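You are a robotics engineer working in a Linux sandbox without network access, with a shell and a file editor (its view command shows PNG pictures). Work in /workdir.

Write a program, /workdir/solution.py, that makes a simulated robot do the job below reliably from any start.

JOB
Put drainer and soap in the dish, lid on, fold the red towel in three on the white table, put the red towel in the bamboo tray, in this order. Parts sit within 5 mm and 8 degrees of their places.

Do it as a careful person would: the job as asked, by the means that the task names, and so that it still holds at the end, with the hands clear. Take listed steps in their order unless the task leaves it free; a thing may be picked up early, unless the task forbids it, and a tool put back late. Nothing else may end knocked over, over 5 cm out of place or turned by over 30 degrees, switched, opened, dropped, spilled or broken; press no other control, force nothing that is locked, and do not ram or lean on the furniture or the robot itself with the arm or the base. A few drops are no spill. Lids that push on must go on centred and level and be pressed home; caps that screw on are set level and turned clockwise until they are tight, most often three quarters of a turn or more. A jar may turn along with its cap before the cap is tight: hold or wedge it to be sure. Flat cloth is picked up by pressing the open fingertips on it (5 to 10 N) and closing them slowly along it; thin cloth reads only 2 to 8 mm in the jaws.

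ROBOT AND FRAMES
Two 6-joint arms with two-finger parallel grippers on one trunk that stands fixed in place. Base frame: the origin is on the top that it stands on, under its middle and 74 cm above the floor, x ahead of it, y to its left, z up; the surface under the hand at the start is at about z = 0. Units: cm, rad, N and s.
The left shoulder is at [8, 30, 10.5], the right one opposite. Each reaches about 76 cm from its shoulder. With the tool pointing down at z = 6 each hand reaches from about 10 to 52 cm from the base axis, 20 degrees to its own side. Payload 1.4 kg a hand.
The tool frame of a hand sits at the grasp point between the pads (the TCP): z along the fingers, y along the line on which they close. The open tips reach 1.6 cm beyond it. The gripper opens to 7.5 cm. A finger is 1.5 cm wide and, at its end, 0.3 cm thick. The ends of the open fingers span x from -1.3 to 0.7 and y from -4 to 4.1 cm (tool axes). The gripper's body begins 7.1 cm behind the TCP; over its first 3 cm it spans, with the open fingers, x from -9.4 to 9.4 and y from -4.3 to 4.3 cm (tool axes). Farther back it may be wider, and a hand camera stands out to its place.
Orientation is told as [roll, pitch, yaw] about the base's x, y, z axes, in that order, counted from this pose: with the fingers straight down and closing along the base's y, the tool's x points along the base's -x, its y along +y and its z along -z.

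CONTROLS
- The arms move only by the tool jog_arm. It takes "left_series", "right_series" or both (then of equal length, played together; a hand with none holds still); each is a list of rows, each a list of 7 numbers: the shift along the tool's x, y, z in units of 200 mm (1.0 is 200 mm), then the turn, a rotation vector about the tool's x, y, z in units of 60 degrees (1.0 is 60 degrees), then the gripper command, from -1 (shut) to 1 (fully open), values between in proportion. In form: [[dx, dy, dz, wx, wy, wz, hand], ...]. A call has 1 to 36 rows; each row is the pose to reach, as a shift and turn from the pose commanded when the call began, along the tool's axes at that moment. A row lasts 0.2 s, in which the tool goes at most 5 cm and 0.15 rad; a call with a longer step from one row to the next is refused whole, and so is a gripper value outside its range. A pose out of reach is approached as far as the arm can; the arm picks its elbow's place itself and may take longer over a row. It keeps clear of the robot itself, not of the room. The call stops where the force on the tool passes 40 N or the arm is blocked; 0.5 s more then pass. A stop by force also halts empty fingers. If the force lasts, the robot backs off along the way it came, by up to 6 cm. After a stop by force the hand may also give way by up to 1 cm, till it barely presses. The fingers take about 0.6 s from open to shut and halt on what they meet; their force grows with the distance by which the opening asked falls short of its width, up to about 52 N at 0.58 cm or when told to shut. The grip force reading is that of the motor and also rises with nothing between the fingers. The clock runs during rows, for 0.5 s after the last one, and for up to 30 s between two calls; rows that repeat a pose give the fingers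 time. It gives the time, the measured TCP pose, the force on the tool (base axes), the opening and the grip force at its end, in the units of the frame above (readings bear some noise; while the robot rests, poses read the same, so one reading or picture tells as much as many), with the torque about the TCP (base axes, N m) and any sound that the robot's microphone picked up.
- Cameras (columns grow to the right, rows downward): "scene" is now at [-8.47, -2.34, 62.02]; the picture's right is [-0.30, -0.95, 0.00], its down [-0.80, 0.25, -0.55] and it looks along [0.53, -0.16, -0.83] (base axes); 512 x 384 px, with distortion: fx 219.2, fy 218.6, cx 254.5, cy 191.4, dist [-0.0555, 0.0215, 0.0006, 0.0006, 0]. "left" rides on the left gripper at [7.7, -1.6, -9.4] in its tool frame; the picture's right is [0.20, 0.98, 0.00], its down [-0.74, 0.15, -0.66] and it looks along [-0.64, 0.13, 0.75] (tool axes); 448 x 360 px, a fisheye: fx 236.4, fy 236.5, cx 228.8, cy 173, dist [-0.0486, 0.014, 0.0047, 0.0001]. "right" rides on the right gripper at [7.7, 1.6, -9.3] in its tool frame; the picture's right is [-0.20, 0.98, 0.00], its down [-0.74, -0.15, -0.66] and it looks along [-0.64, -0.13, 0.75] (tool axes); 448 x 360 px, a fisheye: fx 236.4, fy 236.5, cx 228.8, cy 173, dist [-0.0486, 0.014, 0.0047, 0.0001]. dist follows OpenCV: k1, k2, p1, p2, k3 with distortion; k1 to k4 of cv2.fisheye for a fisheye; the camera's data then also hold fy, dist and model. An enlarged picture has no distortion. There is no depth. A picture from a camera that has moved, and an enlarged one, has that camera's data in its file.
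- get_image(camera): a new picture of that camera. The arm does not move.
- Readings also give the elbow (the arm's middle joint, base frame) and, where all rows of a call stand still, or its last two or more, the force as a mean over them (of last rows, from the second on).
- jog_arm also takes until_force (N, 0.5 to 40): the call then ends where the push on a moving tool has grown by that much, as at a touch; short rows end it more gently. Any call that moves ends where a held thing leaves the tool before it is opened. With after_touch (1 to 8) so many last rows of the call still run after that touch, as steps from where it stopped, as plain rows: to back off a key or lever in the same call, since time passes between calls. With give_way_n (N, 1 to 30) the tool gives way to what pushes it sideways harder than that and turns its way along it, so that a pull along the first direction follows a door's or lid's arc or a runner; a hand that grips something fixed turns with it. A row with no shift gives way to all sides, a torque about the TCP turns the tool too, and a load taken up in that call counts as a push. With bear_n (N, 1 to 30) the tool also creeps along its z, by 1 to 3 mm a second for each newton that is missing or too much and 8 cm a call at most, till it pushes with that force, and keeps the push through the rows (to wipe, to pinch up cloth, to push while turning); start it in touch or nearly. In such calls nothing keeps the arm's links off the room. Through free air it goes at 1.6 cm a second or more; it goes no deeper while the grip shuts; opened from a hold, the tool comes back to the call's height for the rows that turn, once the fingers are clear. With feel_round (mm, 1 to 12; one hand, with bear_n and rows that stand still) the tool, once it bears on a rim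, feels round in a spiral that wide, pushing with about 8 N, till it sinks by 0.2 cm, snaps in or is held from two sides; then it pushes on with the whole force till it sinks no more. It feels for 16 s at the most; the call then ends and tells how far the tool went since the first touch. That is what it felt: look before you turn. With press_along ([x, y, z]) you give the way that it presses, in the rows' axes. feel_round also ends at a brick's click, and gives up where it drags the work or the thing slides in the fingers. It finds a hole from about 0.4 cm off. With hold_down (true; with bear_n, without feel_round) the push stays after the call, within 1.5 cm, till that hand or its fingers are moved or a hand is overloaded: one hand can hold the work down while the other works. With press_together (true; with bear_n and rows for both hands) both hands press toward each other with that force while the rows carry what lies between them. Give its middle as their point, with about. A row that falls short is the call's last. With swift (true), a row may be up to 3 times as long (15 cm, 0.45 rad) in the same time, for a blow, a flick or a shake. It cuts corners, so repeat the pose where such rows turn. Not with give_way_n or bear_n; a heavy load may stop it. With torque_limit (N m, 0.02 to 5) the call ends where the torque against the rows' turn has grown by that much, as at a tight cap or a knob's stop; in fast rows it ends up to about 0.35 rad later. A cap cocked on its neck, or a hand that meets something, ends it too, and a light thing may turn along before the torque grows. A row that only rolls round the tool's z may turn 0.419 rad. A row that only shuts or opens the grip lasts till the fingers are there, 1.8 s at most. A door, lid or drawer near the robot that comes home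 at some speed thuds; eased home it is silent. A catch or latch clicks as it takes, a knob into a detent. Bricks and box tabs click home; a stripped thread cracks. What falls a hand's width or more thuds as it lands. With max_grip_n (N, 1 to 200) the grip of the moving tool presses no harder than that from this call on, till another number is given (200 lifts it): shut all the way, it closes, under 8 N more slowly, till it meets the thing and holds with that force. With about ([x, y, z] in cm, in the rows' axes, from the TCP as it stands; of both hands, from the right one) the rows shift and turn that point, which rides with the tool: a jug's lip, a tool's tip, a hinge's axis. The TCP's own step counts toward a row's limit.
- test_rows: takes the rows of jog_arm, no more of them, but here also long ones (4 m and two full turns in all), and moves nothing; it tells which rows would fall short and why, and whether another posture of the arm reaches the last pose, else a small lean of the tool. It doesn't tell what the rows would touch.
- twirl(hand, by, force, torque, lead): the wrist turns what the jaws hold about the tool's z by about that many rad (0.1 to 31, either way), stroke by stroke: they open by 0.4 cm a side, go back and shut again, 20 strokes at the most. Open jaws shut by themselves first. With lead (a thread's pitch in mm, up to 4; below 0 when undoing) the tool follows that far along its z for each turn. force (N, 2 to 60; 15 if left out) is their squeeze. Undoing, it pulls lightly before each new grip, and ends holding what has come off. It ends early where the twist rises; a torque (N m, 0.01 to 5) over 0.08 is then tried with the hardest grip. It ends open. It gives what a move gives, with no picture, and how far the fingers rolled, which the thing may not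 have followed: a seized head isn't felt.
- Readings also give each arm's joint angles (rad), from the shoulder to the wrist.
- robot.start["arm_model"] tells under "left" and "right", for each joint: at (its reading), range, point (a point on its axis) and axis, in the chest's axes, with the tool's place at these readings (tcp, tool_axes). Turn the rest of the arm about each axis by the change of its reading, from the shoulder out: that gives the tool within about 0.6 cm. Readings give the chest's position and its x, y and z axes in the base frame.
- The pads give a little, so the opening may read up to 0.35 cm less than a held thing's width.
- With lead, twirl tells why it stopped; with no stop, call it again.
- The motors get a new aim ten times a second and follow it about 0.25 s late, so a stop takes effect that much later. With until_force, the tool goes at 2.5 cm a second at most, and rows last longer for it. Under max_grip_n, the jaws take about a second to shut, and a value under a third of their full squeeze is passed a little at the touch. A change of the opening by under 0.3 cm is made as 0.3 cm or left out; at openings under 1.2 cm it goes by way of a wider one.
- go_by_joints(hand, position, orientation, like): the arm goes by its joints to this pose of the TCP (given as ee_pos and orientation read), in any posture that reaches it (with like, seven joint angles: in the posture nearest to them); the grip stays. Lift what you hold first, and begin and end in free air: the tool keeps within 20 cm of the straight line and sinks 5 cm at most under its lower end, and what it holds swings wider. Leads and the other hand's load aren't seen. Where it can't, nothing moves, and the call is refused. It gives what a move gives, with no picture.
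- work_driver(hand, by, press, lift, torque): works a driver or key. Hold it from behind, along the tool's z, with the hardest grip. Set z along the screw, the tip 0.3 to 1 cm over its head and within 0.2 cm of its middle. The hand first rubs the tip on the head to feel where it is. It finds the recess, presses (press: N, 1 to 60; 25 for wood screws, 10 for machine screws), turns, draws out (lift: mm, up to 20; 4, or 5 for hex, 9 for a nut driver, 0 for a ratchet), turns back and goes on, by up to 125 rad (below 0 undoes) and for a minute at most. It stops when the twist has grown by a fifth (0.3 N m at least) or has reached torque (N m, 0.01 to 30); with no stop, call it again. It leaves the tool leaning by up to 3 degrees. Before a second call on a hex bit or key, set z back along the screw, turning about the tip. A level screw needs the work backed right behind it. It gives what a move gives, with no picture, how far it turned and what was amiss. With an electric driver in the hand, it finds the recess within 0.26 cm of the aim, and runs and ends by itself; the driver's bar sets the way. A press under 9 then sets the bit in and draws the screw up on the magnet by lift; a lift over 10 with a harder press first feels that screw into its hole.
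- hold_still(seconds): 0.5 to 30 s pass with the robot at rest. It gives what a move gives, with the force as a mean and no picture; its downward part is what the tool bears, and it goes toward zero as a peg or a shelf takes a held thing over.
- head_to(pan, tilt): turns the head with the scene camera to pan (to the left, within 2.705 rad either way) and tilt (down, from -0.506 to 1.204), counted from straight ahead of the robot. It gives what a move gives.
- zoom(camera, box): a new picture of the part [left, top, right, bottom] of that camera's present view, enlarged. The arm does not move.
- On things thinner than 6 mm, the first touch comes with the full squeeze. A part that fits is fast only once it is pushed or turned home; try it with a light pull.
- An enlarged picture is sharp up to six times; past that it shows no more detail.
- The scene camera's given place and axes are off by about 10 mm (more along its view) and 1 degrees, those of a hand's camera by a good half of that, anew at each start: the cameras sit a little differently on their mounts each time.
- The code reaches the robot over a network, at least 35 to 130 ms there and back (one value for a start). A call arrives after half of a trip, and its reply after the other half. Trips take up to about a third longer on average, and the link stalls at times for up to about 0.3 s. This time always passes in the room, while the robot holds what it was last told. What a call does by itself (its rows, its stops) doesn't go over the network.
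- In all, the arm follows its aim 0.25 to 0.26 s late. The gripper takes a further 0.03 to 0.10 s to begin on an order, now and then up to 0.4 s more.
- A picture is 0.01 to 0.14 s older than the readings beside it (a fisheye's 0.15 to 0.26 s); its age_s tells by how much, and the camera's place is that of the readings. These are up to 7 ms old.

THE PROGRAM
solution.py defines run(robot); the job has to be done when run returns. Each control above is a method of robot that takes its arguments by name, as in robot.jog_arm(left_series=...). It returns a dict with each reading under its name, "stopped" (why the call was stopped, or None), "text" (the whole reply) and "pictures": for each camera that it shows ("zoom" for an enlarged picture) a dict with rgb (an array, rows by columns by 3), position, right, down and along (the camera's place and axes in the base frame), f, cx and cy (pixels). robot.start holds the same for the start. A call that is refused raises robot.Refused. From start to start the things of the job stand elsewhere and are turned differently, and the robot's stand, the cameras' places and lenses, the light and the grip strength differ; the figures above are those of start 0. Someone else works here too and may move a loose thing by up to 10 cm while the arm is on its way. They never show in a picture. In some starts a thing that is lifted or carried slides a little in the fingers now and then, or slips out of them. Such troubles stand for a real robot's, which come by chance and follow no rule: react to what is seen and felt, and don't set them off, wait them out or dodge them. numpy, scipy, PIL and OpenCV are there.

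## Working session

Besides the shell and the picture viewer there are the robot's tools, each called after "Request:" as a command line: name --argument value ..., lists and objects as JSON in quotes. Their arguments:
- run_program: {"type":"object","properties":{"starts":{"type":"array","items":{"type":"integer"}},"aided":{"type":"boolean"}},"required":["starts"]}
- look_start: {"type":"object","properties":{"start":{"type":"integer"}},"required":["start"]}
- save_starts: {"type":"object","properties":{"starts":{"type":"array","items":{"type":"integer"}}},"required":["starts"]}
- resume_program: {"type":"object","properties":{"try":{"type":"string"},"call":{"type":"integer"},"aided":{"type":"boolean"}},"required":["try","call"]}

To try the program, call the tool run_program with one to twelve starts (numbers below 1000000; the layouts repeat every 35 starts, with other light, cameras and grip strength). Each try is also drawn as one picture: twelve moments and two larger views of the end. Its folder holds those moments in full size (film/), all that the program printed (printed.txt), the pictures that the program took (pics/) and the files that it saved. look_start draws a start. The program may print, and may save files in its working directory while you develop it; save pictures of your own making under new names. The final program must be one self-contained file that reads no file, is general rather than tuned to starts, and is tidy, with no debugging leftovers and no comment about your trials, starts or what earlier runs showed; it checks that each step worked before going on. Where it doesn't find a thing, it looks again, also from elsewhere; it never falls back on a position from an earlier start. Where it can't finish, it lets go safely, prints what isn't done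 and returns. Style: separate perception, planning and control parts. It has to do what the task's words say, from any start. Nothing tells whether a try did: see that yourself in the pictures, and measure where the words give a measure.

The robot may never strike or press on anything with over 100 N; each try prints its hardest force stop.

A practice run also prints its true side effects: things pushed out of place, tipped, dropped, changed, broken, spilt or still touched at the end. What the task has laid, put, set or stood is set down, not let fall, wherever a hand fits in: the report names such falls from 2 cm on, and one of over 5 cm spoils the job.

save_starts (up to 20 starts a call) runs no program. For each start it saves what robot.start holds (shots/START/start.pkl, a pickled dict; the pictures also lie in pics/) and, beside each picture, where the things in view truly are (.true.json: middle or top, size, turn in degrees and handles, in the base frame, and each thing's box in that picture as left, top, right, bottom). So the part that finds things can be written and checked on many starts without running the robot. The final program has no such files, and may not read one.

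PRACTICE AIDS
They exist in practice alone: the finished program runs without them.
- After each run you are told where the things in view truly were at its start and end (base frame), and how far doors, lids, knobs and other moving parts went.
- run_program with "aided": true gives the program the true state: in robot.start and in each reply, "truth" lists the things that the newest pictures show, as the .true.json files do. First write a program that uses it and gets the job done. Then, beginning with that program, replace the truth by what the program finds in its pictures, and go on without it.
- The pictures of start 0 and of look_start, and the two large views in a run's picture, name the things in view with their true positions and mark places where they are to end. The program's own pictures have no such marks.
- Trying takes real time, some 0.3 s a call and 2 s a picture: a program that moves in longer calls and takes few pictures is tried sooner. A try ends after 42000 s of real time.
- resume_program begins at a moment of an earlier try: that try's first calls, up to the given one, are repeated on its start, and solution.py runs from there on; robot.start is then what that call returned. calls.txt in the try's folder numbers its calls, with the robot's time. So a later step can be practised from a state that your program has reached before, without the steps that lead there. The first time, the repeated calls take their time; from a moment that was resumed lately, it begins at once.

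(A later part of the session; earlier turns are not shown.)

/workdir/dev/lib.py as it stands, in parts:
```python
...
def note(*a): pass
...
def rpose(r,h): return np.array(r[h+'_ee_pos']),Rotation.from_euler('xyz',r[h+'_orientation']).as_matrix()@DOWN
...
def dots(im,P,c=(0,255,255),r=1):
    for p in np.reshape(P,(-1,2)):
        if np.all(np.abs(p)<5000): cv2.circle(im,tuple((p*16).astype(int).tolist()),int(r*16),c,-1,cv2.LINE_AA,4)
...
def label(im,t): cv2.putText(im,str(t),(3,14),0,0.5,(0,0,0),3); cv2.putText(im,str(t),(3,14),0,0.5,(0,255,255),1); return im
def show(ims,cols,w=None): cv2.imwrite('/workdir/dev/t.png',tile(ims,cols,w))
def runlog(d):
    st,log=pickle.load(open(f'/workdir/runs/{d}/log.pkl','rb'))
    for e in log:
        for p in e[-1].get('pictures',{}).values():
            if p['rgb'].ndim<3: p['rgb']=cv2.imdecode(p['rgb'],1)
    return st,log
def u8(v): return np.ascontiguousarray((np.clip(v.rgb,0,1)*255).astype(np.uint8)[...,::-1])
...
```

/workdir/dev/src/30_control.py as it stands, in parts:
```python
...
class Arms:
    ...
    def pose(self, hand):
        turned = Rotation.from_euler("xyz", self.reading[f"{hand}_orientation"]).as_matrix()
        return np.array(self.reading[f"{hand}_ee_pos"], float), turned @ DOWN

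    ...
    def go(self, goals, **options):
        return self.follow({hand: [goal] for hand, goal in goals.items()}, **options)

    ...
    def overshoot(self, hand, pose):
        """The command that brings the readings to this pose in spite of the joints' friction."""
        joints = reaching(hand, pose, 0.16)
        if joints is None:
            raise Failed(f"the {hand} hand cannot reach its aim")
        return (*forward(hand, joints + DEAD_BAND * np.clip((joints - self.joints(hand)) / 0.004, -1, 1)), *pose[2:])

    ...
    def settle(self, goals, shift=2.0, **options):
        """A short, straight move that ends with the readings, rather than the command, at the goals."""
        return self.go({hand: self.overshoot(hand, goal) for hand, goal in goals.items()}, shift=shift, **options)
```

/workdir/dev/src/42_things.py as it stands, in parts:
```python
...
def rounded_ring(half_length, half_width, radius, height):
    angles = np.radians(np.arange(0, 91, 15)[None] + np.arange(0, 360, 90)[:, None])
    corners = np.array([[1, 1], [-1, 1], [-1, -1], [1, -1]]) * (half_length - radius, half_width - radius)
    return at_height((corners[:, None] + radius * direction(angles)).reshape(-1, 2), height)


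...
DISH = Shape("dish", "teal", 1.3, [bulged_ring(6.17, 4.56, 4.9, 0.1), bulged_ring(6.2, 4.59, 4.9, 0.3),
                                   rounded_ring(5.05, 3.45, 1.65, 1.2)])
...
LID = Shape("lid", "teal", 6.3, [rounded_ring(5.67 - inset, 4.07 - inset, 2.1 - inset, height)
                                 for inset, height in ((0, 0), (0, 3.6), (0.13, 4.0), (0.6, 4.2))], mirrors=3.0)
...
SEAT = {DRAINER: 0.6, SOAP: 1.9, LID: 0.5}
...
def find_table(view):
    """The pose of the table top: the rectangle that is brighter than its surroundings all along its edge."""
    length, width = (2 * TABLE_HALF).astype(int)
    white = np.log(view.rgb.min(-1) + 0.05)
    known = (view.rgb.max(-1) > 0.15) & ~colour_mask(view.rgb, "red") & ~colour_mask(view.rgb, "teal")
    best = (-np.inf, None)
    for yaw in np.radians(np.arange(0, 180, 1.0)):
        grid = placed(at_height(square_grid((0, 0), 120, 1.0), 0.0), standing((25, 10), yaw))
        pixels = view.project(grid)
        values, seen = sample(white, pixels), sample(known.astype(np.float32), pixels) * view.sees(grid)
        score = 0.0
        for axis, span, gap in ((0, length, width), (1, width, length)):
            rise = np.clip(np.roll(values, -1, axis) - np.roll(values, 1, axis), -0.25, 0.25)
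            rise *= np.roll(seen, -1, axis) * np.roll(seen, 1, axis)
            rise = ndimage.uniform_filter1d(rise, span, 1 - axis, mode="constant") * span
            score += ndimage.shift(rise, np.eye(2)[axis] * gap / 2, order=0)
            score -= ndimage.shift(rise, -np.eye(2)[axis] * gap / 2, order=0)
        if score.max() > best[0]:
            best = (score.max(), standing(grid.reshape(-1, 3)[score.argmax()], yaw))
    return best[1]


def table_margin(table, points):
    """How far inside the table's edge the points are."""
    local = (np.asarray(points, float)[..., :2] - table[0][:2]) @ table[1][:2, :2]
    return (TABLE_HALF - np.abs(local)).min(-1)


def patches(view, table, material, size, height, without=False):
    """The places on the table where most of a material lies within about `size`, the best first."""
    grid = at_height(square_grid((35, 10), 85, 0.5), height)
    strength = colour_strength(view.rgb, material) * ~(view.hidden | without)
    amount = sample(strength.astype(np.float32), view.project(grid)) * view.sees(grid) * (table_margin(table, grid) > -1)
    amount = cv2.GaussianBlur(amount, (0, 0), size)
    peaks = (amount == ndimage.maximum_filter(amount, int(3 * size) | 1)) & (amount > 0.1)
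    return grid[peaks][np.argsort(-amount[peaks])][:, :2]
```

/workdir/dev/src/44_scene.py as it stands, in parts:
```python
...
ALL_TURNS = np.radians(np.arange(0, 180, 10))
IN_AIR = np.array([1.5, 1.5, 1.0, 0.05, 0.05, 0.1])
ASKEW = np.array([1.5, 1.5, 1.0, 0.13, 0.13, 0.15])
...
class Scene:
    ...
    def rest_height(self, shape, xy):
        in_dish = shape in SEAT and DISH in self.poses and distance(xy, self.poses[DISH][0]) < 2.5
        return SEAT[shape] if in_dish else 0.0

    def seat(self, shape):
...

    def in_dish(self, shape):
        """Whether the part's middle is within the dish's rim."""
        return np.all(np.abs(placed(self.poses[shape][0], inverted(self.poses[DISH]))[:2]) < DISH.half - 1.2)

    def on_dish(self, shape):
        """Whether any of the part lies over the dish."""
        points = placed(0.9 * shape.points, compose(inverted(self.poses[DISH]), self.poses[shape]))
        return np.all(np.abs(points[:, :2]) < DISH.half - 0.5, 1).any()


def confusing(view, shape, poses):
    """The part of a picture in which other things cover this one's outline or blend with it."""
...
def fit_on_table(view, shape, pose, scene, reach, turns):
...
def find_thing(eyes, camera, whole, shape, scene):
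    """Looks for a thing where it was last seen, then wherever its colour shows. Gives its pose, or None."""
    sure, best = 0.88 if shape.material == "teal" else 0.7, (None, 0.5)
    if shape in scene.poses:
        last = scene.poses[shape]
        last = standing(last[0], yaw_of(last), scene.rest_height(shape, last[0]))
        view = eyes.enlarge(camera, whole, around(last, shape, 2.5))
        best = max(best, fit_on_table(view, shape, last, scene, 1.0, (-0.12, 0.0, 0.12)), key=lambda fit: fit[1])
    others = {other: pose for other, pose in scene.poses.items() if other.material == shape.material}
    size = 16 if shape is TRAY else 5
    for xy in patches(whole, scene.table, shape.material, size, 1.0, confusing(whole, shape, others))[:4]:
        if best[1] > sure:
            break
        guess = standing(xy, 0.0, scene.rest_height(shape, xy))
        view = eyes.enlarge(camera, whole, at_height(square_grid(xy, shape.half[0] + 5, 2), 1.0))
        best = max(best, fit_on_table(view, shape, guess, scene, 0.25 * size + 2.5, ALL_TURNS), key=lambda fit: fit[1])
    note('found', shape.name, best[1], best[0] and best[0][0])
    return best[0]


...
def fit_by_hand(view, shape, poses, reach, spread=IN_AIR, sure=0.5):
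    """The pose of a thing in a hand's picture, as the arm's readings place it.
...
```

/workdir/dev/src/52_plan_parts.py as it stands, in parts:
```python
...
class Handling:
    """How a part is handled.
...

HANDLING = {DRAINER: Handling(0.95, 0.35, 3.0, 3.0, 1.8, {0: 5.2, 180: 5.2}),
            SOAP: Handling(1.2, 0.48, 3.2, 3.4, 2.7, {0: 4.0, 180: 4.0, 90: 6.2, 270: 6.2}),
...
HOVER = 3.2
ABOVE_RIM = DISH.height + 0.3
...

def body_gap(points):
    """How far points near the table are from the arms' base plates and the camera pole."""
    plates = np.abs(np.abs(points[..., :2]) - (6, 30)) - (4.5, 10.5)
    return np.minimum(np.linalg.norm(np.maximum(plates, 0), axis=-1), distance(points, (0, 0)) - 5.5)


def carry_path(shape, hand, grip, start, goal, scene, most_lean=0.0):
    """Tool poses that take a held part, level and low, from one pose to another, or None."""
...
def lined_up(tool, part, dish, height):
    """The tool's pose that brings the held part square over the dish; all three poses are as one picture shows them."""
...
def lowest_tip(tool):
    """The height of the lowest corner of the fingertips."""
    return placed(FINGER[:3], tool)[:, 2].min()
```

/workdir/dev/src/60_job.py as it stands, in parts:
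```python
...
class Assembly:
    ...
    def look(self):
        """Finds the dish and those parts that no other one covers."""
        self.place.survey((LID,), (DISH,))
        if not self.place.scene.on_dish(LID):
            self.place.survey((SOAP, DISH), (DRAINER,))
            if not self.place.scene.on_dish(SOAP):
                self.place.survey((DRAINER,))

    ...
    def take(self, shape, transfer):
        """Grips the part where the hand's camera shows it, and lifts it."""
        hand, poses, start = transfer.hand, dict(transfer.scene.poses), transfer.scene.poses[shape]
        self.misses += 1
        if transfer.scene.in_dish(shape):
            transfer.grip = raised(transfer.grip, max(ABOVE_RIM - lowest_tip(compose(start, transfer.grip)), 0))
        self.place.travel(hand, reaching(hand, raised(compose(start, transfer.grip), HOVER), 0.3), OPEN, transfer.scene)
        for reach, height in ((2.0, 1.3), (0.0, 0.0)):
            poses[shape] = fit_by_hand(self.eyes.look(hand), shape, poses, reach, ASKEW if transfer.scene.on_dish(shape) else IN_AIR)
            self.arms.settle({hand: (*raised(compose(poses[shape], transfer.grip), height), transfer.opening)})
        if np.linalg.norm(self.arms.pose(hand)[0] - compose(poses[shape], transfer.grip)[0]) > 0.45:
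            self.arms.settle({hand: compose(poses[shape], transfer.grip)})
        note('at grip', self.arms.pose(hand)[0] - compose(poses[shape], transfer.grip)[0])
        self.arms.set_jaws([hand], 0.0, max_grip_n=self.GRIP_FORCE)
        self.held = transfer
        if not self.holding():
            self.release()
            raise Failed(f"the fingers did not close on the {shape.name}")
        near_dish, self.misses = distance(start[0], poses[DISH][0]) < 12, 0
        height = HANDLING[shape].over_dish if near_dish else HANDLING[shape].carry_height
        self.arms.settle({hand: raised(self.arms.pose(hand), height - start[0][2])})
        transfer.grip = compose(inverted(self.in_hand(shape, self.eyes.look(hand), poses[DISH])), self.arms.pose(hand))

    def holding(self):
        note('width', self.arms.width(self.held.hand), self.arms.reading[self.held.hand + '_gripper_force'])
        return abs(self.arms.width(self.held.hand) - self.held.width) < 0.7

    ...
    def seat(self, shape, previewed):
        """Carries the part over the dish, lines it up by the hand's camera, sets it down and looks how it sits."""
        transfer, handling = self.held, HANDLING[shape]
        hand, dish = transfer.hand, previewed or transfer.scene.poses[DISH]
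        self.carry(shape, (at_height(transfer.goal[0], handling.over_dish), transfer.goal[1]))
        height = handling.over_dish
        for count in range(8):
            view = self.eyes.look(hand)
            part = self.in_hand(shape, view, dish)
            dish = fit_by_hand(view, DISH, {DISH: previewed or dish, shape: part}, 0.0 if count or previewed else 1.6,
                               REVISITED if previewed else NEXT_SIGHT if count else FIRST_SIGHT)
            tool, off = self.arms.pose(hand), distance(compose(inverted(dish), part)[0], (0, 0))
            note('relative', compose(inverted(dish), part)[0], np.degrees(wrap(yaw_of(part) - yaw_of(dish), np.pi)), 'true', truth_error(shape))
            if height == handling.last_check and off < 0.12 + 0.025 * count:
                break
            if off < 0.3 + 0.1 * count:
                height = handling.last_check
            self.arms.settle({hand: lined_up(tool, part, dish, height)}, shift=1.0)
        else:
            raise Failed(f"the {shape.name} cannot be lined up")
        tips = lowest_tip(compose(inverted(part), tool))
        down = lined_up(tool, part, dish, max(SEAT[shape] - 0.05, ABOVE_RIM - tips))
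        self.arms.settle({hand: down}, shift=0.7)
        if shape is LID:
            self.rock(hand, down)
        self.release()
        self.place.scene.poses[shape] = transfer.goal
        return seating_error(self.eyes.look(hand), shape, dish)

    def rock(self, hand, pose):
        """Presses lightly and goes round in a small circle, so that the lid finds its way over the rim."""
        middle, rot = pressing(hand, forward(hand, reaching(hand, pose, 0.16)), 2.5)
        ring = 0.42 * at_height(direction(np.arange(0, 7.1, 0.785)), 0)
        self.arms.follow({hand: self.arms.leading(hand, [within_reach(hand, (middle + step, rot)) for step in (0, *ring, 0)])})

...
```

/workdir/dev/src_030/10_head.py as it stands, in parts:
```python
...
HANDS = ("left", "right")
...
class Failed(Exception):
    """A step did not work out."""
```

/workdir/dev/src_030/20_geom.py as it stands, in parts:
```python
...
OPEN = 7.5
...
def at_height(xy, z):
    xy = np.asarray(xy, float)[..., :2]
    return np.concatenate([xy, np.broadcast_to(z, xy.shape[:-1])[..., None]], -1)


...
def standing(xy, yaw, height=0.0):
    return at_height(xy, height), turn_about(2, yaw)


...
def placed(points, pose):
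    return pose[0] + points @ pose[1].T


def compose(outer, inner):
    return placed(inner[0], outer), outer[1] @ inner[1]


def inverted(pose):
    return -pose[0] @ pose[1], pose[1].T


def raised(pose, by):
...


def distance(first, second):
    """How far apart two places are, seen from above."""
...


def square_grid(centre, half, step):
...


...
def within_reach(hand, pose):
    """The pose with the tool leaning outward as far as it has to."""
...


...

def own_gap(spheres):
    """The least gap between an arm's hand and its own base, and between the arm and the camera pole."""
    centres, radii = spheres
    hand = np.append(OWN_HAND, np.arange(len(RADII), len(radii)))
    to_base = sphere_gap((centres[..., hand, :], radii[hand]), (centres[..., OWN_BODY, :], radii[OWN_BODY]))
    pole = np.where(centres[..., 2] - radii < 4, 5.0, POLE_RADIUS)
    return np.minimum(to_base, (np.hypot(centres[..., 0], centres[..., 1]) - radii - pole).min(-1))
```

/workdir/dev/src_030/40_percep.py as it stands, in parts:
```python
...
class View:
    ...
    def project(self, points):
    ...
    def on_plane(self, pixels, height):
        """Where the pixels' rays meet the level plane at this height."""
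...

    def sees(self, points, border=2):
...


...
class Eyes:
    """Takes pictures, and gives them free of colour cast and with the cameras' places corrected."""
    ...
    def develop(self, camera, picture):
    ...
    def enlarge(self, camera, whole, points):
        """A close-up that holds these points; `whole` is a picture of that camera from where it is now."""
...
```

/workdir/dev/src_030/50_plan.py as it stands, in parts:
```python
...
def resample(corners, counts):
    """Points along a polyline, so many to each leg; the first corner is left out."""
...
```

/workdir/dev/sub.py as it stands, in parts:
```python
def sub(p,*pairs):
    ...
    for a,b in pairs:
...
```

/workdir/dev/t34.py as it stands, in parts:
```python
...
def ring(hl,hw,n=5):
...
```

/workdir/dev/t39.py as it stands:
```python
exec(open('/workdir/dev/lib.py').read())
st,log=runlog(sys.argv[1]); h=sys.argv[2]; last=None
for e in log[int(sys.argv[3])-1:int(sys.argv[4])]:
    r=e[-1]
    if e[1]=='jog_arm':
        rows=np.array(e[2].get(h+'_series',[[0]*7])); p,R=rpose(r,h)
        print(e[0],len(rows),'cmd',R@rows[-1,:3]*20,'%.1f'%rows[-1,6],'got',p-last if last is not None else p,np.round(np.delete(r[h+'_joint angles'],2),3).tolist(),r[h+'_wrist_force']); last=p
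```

```bash
cd /workdir && python3 dev/t39.py 031_start146 left 66 73 | cut -c1-150; python3 dev/t39.py 031_start146 left 103 110 | cut -c1-150; python3 dev/tile.py 4 380 runs/031_start146/{067_soap,069_soap,104_soap,106_soap}.jpg
```

```text
66 14 cmd [-26.56  10.07 -43.11] 1.0 got [50.14  3.66  5.13] [0.436, 0.84, 0.958, 1.077, 1.033, -1.075] [-3.4, 1.6, -0.8]
68 2 cmd [-0.39 -1.1  -2.15] 1.0 got [-0.45 -1.19 -1.26] [0.469, 0.869, 0.946, 1.075, 1.056, -1.115] [-8.7, 3.6, 0.1]
70 1 cmd [ 0.58 -0.42 -1.16] 1.0 got [ 1.15 -0.84 -0.24] [0.476, 0.869, 0.969, 0.993, 1.059, -1.122] [10.0, -2.8, 6.6]
71 1 cmd [-0.23  0.64 -0.12] 1.0 got [ 0.06  0.12 -0.03] [0.473, 0.867, 0.972, 0.991, 1.059, -1.126] [4.5, -1.6, 5.8]
72 1 cmd [0. 0. 0.] -1.0 got [-0.35 -0.02  0.19] [0.473, 0.866, 0.967, 1.009, 1.049, -1.126] [1.2, 0.1, 2.6]
73 1 cmd [0. 0. 0.] -0.5 got [-0.16  0.06 -0.08] [0.473, 0.866, 0.967, 1.018, 1.049, -1.126] [-2.9, 0.9, 2.7]
103 14 cmd [-23.35  16.04 -39.39] 1.0 got [44.76  6.31  5.02] [0.429, 0.607, 1.349, 0.986, 1.007, -1.19] [-9.3, 2.5, -1.6]
105 2 cmd [-0.1  -1.13 -2.12] 1.0 got [ 0.03 -1.65 -1.25] [0.482, 0.653, 1.316, 0.974, 1.065, -1.201] [-8.9, 4.6, 1.5]
107 1 cmd [ 0.54 -0.91 -1.25] 1.0 got [ 0.79 -1.15 -0.19] [0.499, 0.665, 1.306, 0.927, 1.075, -1.196] [-6.0, 4.4, 3.4]
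108 1 cmd [-0.22  0.56 -0.09] 1.0 got [ 0.01  0.09 -0.02] [0.497, 0.668, 1.3, 0.934, 1.073, -1.199] [-7.3, 2.5, 4.1]
109 1 cmd [0. 0. 0.] -1.0 got [-0.01 -0.18  0.16] [0.497, 0.668, 1.299, 0.934, 1.066, -1.194] [-1.6, 1.3, 4.8]
110 1 cmd [0. 0. 0.] -0.5 got [-0.1   0.06 -0.03] [0.497, 0.667, 1.299, 0.935, 1.066, -1.196] [-2.0, 0.9, 4.6]
```

View /workdir/dev/t.png

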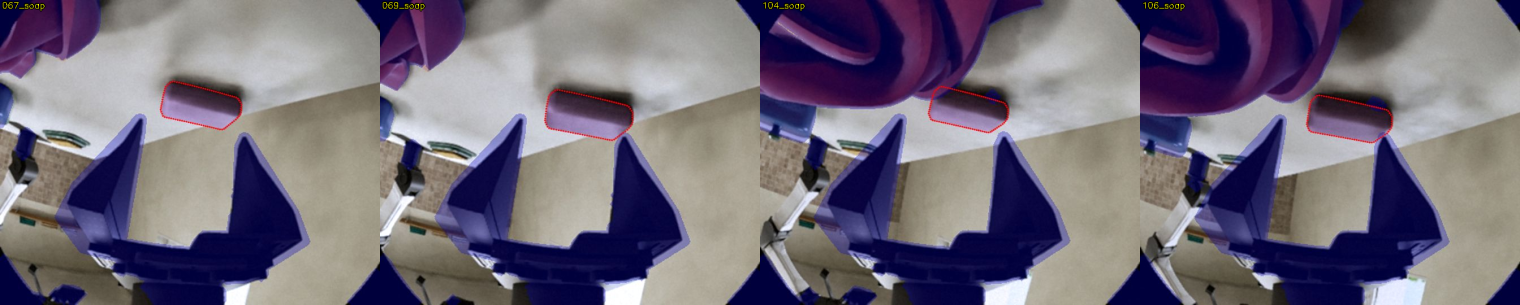

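```bash
cd /workdir/dev && python3 - <<'E'
from sub import sub
sub('src/30_control.py',
('''        return self.go({hand: self.overshoot(hand, goal) for hand, goal in goals.items()}, shift=shift, **options)
''','''        return self.go({hand: self.overshoot(hand, goal) for hand, goal in goals.items()}, shift=shift, **options)

    def approach(self, hand, goal, trim, shift=1.0):
        """One of a series of short moves in free air. `trim` makes up for what the earlier ones missed; gives the next one's."""
        self.settle({hand: (goal[0] + trim, *goal[1:])}, shift)
        return np.clip(trim + 0.45 * (goal[0] - self.pose(hand)[0]), -0.5, 0.5)
'''))
sub('src/60_job.py',
('''        for reach, height in ((2.0, 1.3), (0.0, 0.0)):
            poses[shape] = fit_by_hand(self.eyes.look(hand), shape, poses, reach, ASKEW if transfer.scene.on_dish(shape) else IN_AIR)
            self.arms.settle({hand: (*raised(compose(poses[shape], transfer.grip), height), transfer.opening)})
        if np.linalg.norm(self.arms.pose(hand)[0] - compose(poses[shape], transfer.grip)[0]) > 0.45:
            self.arms.settle({hand: compose(poses[shape], transfer.grip)})
        note('at grip', self.arms.pose(hand)[0] - compose(poses[shape], transfer.grip)[0])
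''','''        self.straddle(transfer, poses)
'''),
('''    def holding(self):''','''    def straddle(self, transfer, poses):
        """Centres the open fingers over the part by the hand's camera, and lowers them to either side of it."""
        shape, hand, trim = transfer.shape, transfer.hand, np.zeros(3)
        spread = ASKEW if transfer.scene.on_dish(shape) else IN_AIR
        for count in range(6):
            poses[shape] = fit_by_hand(self.eyes.look(hand), shape, poses, 0.0 if count else 2.0, spread)
            goal = compose(poses[shape], transfer.grip)
            sideways = at_height(goal[0] - self.arms.pose(hand)[0], 0.0) @ goal[1][:, 1]
            if count and abs(sideways) < 0.22 * (transfer.opening - transfer.width):
                break
            trim = self.arms.approach(hand, (*raised(goal, 1.8), transfer.opening), trim, shift=2.0)
        for _ in range(3):
            trim = self.arms.approach(hand, goal, trim, shift=2.0)
            miss = np.linalg.norm(self.arms.pose(hand)[0] - goal[0])
            note('at grip', self.arms.pose(hand)[0] - goal[0], count)
            if miss < 0.45:
                break
        if miss > 0.9:
            self.arms.settle({hand: within_reach(hand, raised(self.arms.pose(hand), HOVER))})
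            raise Failed(f"the fingers do not get round the {shape.name}")

    def holding(self):'''),
('''        height = handling.over_dish
        for count in range(8):
''','''        stage, trim = 0, np.zeros(3)
        for count in range(16):
'''),
('''            if height == handling.last_check and off < 0.12 + 0.025 * count:
                break
            if off < 0.3 + 0.1 * count:
                height = handling.last_check
            self.arms.settle({hand: lined_up(tool, part, dish, height)}, shift=1.0)
        else:
            raise Failed(f"the {shape.name} cannot be lined up")
        tips = lowest_tip(compose(inverted(part), tool))
        down = lined_up(tool, part, dish, max(SEAT[shape] - 0.05, ABOVE_RIM - tips))
        self.arms.settle({hand: down}, shift=0.7)
        if shape is LID:
            self.rock(hand, down)
''','''            stage = stage + 1 if off < (0.5, 0.2, 0.2)[stage] + 0.015 * count else 0
            if stage == 3:
                break
            bottom = max(SEAT[shape] - 0.05, ABOVE_RIM - lowest_tip(compose(inverted(part), tool)))
            goal = lined_up(tool, part, dish, (handling.last_check + 1.0, handling.last_check, bottom)[stage])
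            trim = self.arms.approach(hand, goal, trim * [1, 1, stage < 2], shift=0.8)
        else:
            raise Failed(f"the {shape.name} cannot be lined up")
        if shape is LID:
            self.rock(hand, goal)
'''))
sub('src/52_plan_parts.py',('Handling(0.95, 0.35, 3.0, 3.0, 1.8,','Handling(0.95, 0.35, 3.0, 3.2, 2.2,'))
sub('src/44_scene.py',
('''        in_dish = shape in SEAT and DISH in self.poses and distance(xy, self.poses[DISH][0]) < 2.5
        return SEAT[shape] if in_dish else 0.0
''','''        return SEAT[shape] if shape in SEAT and DISH in self.poses and self.within_rim(xy) else 0.0
'''),
('''    def in_dish(self, shape):
        """Whether the part's middle is within the dish's rim."""
        return np.all(np.abs(placed(self.poses[shape][0], inverted(self.poses[DISH]))[:2]) < DISH.half - 1.2)
''','''    def within_rim(self, xy):
        return np.all(np.abs(placed(at_height(xy, 0.0), inverted(self.poses[DISH]))[:2]) < DISH.half - 1.2)

    def in_dish(self, shape):
        return self.within_rim(self.poses[shape][0])
'''),
('''    for xy in patches(whole, scene.table, shape.material, size, 1.0, confusing(whole, shape, others))[:4]:
        if best[1] > sure:
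            break
        guess = standing(xy, 0.0, scene.rest_height(shape, xy))
        view = eyes.enlarge(camera, whole, at_height(square_grid(xy, shape.half[0] + 5, 2), 1.0))
        best = max(best, fit_on_table(view, shape, guess, scene, 0.25 * size + 2.5, ALL_TURNS), key=lambda fit: fit[1])
''','''    for xy in patches(whole, scene.table, shape.material, size, 1.0, confusing(whole, shape, others))[:4]:
        if best[1] > sure:
            break
        view = eyes.enlarge(camera, whole, at_height(square_grid(xy, shape.half[0] + 5, 2), 1.0))
        if shape in SEAT and scene.rest_height(shape, seated := whole.on_plane(whole.project(at_height(xy, 1.0)), 1.0 + SEAT[shape])):
            xy = seated
        guess = standing(xy, 0.0, scene.rest_height(shape, xy))
        best = max(best, fit_on_table(view, shape, guess, scene, 0.25 * size + 2.5, ALL_TURNS), key=lambda fit: fit[1])
'''))
sub('src/42_things.py',('* view.sees(grid) * (table_margin(table, grid) > -1)\n','* view.sees(grid)\n    amount *= (table_margin(table, grid) > -1) & (body_gap(grid) > -1)\n'))
sub('src/52_plan_parts.py',('''def body_gap(points):
    """How far points near the table are from the arms' base plates and the camera pole."""
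    plates = np.abs(np.abs(points[..., :2]) - (6, 30)) - (4.5, 10.5)
    return np.minimum(np.linalg.norm(np.maximum(plates, 0), axis=-1), distance(points, (0, 0)) - 5.5)


''',''))
sub('src/20_geom.py',('''def own_gap(spheres):''','''def body_gap(points):
    """How far points near the table are from the arms' base plates and the camera pole."""
    plates = np.abs(np.abs(points[..., :2]) - (6, 30)) - (4.5, 10.5)
    return np.minimum(np.linalg.norm(np.maximum(plates, 0), axis=-1), distance(points, (0, 0)) - 5.5)


def own_gap(spheres):'''))
E
cat > t44.py <<'E'
exec(open('/workdir/dev/lib.py').read())
st,log=runlog(sys.argv[1]); ims=[]
for n in sys.argv[3:]:
    for c,p in log[int(n)-1][-1]['pictures'].items(): ims.append(label(np.ascontiguousarray(p['rgb'][...,::-1]),n))
show(ims,int(sys.argv[2]),420)
E
python3 t44.py 031_start144 4 141 143 144 145
```

```text
(no output)
```

View /workdir/dev/t.png

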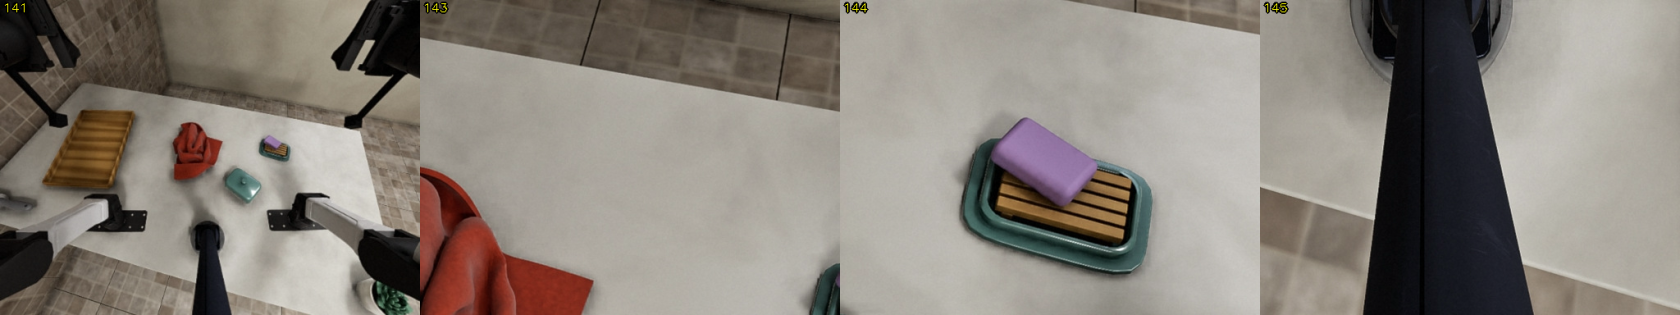

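```bash
cd /workdir/dev && python3 - <<'E'
from sub import sub
sub('src/44_scene.py',
('''        if shape in SEAT and scene.rest_height(shape, seated := whole.on_plane(whole.project(at_height(xy, 1.0)), 1.0 + SEAT[shape])):
            xy = seated
        guess = standing(xy, 0.0, scene.rest_height(shape, xy))
        best = max(best, fit_on_table(view, shape, guess, scene, 0.25 * size + 2.5, ALL_TURNS), key=lambda fit: fit[1])
''','''        near_dish = shape in SEAT and DISH in scene.poses and distance(xy, scene.poses[DISH][0]) < 7
        fits = [fit_on_table(view, shape, standing(xy, 0.0, height), scene, 0.25 * size + 2.5, ALL_TURNS)
                for height in ((0.0, SEAT[shape]) if near_dish else (0.0,))]
        best = max(best, *fits, key=lambda fit: fit[1])
'''))
sub('src/42_things.py',('(body_gap(grid) > -1)','(grid[..., 0] > 2)'))
E
cat > t45.py <<'E'
exec(open('/workdir/dev/lib.py').read())
import re
R=[]
for d in sorted(glob.glob('/workdir/runs/030_start*')):
    lines=open(d+'/out.txt').read().split('\n')
    if not any(' slide ' in l for l in lines): continue
    st,log=runlog(d.split('/')[-1])
    class A:
        reading=st; opening={h:OPEN for h in HANDS}
        def pose(s,h): return rpose(s.reading,h)
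        def width(s,h): return s.reading[h+'_width']
        def joints(s,h): return np.delete(s.reading[h+'_joint angles'],2)
    a=A(); eyes=Eyes(a); done=0
    for l in lines:
        if ' slide ' not in l: continue
        w=l.split(); n=int(w[0]); h=w[3]; tcp=np.array(eval(w[4])); b=np.array(eval(w[6]))
        for e in log[done:n+2]:
            if 'left_ee_pos' in e[-1]: a.reading=e[-1]
            a.opening={k:OPEN if a.width(k)>7.3 else 0 for k in HANDS}
            if e[1]=='get_image' and e[2]['camera'] in HANDS: view=eyes.develop(e[2]['camera'],e[-1]['pictures'][e[2]['camera']]); T=e[-1].get('truth',[])
        done=n+2
        R.append(dict(name=d[-2:]+'_%d'%n,view=view,tool=a.pose(h),tray=standing(b,b[2]-np.pi/2),tcp=tcp,h=h,tilt=float(w[5])))
pickle.dump(R,open('/workdir/dev/rims.pkl','wb')); ims=[]
for r in R:
    im=u8(r['view']); ring=rounded_ring(18.5,12.5,1.6,2.8); ring=resample(np.vstack([ring,ring[:1]]),[12]*len(ring)); P=placed(ring,r['tray']); dots(im,r['view'].project(P[r['view'].sees(P)])); ims.append(label(im,r['name']+r['h']+str(r['tilt'])))
show(ims,5,330); print(len(R))
E
python3 t45.py; W=150 ./sum.sh 030 ' slid |tray off| rim ' 14 | grep -v '^== [0-9]* [0-9]* [0-9s/]*$' | cut -d' ' -f1,3- | head -50
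```

```text
50
163 rim 0.81 [17.72,8.7,2.96]
165 slid [-0.02,1.73,-0.66] [0.06,0.02,0.05] 0.78 [6.30,2.10,-2.20]
205 tray off [-18.62,-23.43] -46.30
210 rim 0.78 [17.74,8.54,2.64]
212 slid [-0.71,-2.35,-0.66] [-0.06,0.07,-0.11] 0.81 [-12.60,-5.00,-2.50]
220 tray off [-1.25,-4.41] -6.46
225 rim 0.78 [17.76,8.78,2.7]
227 slid [0.06,-1.45,-0.61] [-0.02,0.04,-0.07] 0.78 [-15.00,-5.70,-2.50]
235 tray off [-0.56,-3.06] -4.63
240 rim 0.78 [17.77,8.73,2.68]
242 slid [0.07,-1.1,-0.57] [-0.01,0.03,-0.06] 0.78 [-8.30,-3.60,-3.50]
250 tray off [-0.56,-2.69] -4.84
255 rim 0.78 [17.79,8.66,2.67]
257 slid [0.06,-0.89,-0.58] [-0.02,0.03,-0.05] 0.78 [-9.00,-2.10,-3.20]
162 rim 0.78 [-0.1,12.15,2.87]
164 slid [-0.24,0.54,-0.09] [0.03,-0.0,0.04] 0.78 [3.00,-0.60,-1.60]
203 tray off [-10.11,-8.13] -45.62
208 rim 0.78 [-0.32,12.0,2.8]
210 slid [0.44,-0.16,-0.4] [-0.01,-0.01,-0.04] 0.78 [-8.10,0.00,-2.50]
218 tray off [0.33,-0.83] -0.10
164 rim 0.79 [0.0,11.97,2.92]
166 slid [-0.37,0.11,-0.5] [0.0,0.02,-0.01] 0.77 [-5.30,-1.00,-4.00]
205 tray off [6.96,-8.5] 46.94
210 rim 0.77 [-0.0,11.98,2.95]
212 slid [0.33,-0.45,-0.31] [-0.02,-0.03,0.06] 0.79 [-3.90,-4.40,-1.70]
220 tray off [0.22,1.12] 3.51
165 rim 0.00 [3.15,-11.82,4.14]
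188 rim 0.78 [-0.01,12.12,2.9]
190 slid [-0.61,0.44,-0.1] [0.01,0.01,0.05] 0.78 [3.10,1.10,-1.00]
229 tray off [-8.11,-1.03] -55.68
234 rim 0.78 [-0.19,12.14,2.81]
236 slid [0.68,0.05,-0.09] [0.01,-0.02,-0.06] 0.78 [-4.50,-0.60,-1.90]
244 tray off [2.51,1.08] -3.91
249 rim 0.78 [-0.05,12.19,3.01]
251 slid [0.59,0.24,-0.38] [0.01,-0.02,-0.04] 0.78 [5.40,0.60,-1.60]
259 tray off [1.3,0.38] -2.35
174 rim 0.85 [3.68,11.81,3.6]
176 slid [1.58,1.36,-0.34] [0.04,-0.03,0.08] 0.78 [5.80,1.90,-1.20]
200 rim 0.88 [0.09,11.71,2.68]
202 slid [1.09,0.97,-0.22] [0.03,-0.05,0.06] 0.78 [2.80,0.50,-0.30]
241 tray off [-8.26,-24.27] -26.87
246 rim 0.00 [3.83,12.83,5.16]
253 tray off [-8.29,-24.28] -26.83
258 rim 0.95 [3.95,12.09,2.91]
260 slid [1.12,-0.47,0.65] [0.02,-0.06,-0.08] 0.78 [-6.70,-4.90,-1.20]
268 tray off [1.99,-2.28] -5.60
273 rim 0.85 [4.11,11.49,3.68]
275 slid [0.73,-0.39,-0.27] [0.02,-0.05,-0.06] 0.78 [8.00,1.00,0.20]
283 tray off [2.72,-1.65] -5.24
288 rim 0.92 [0.7,11.81,3.4]
```

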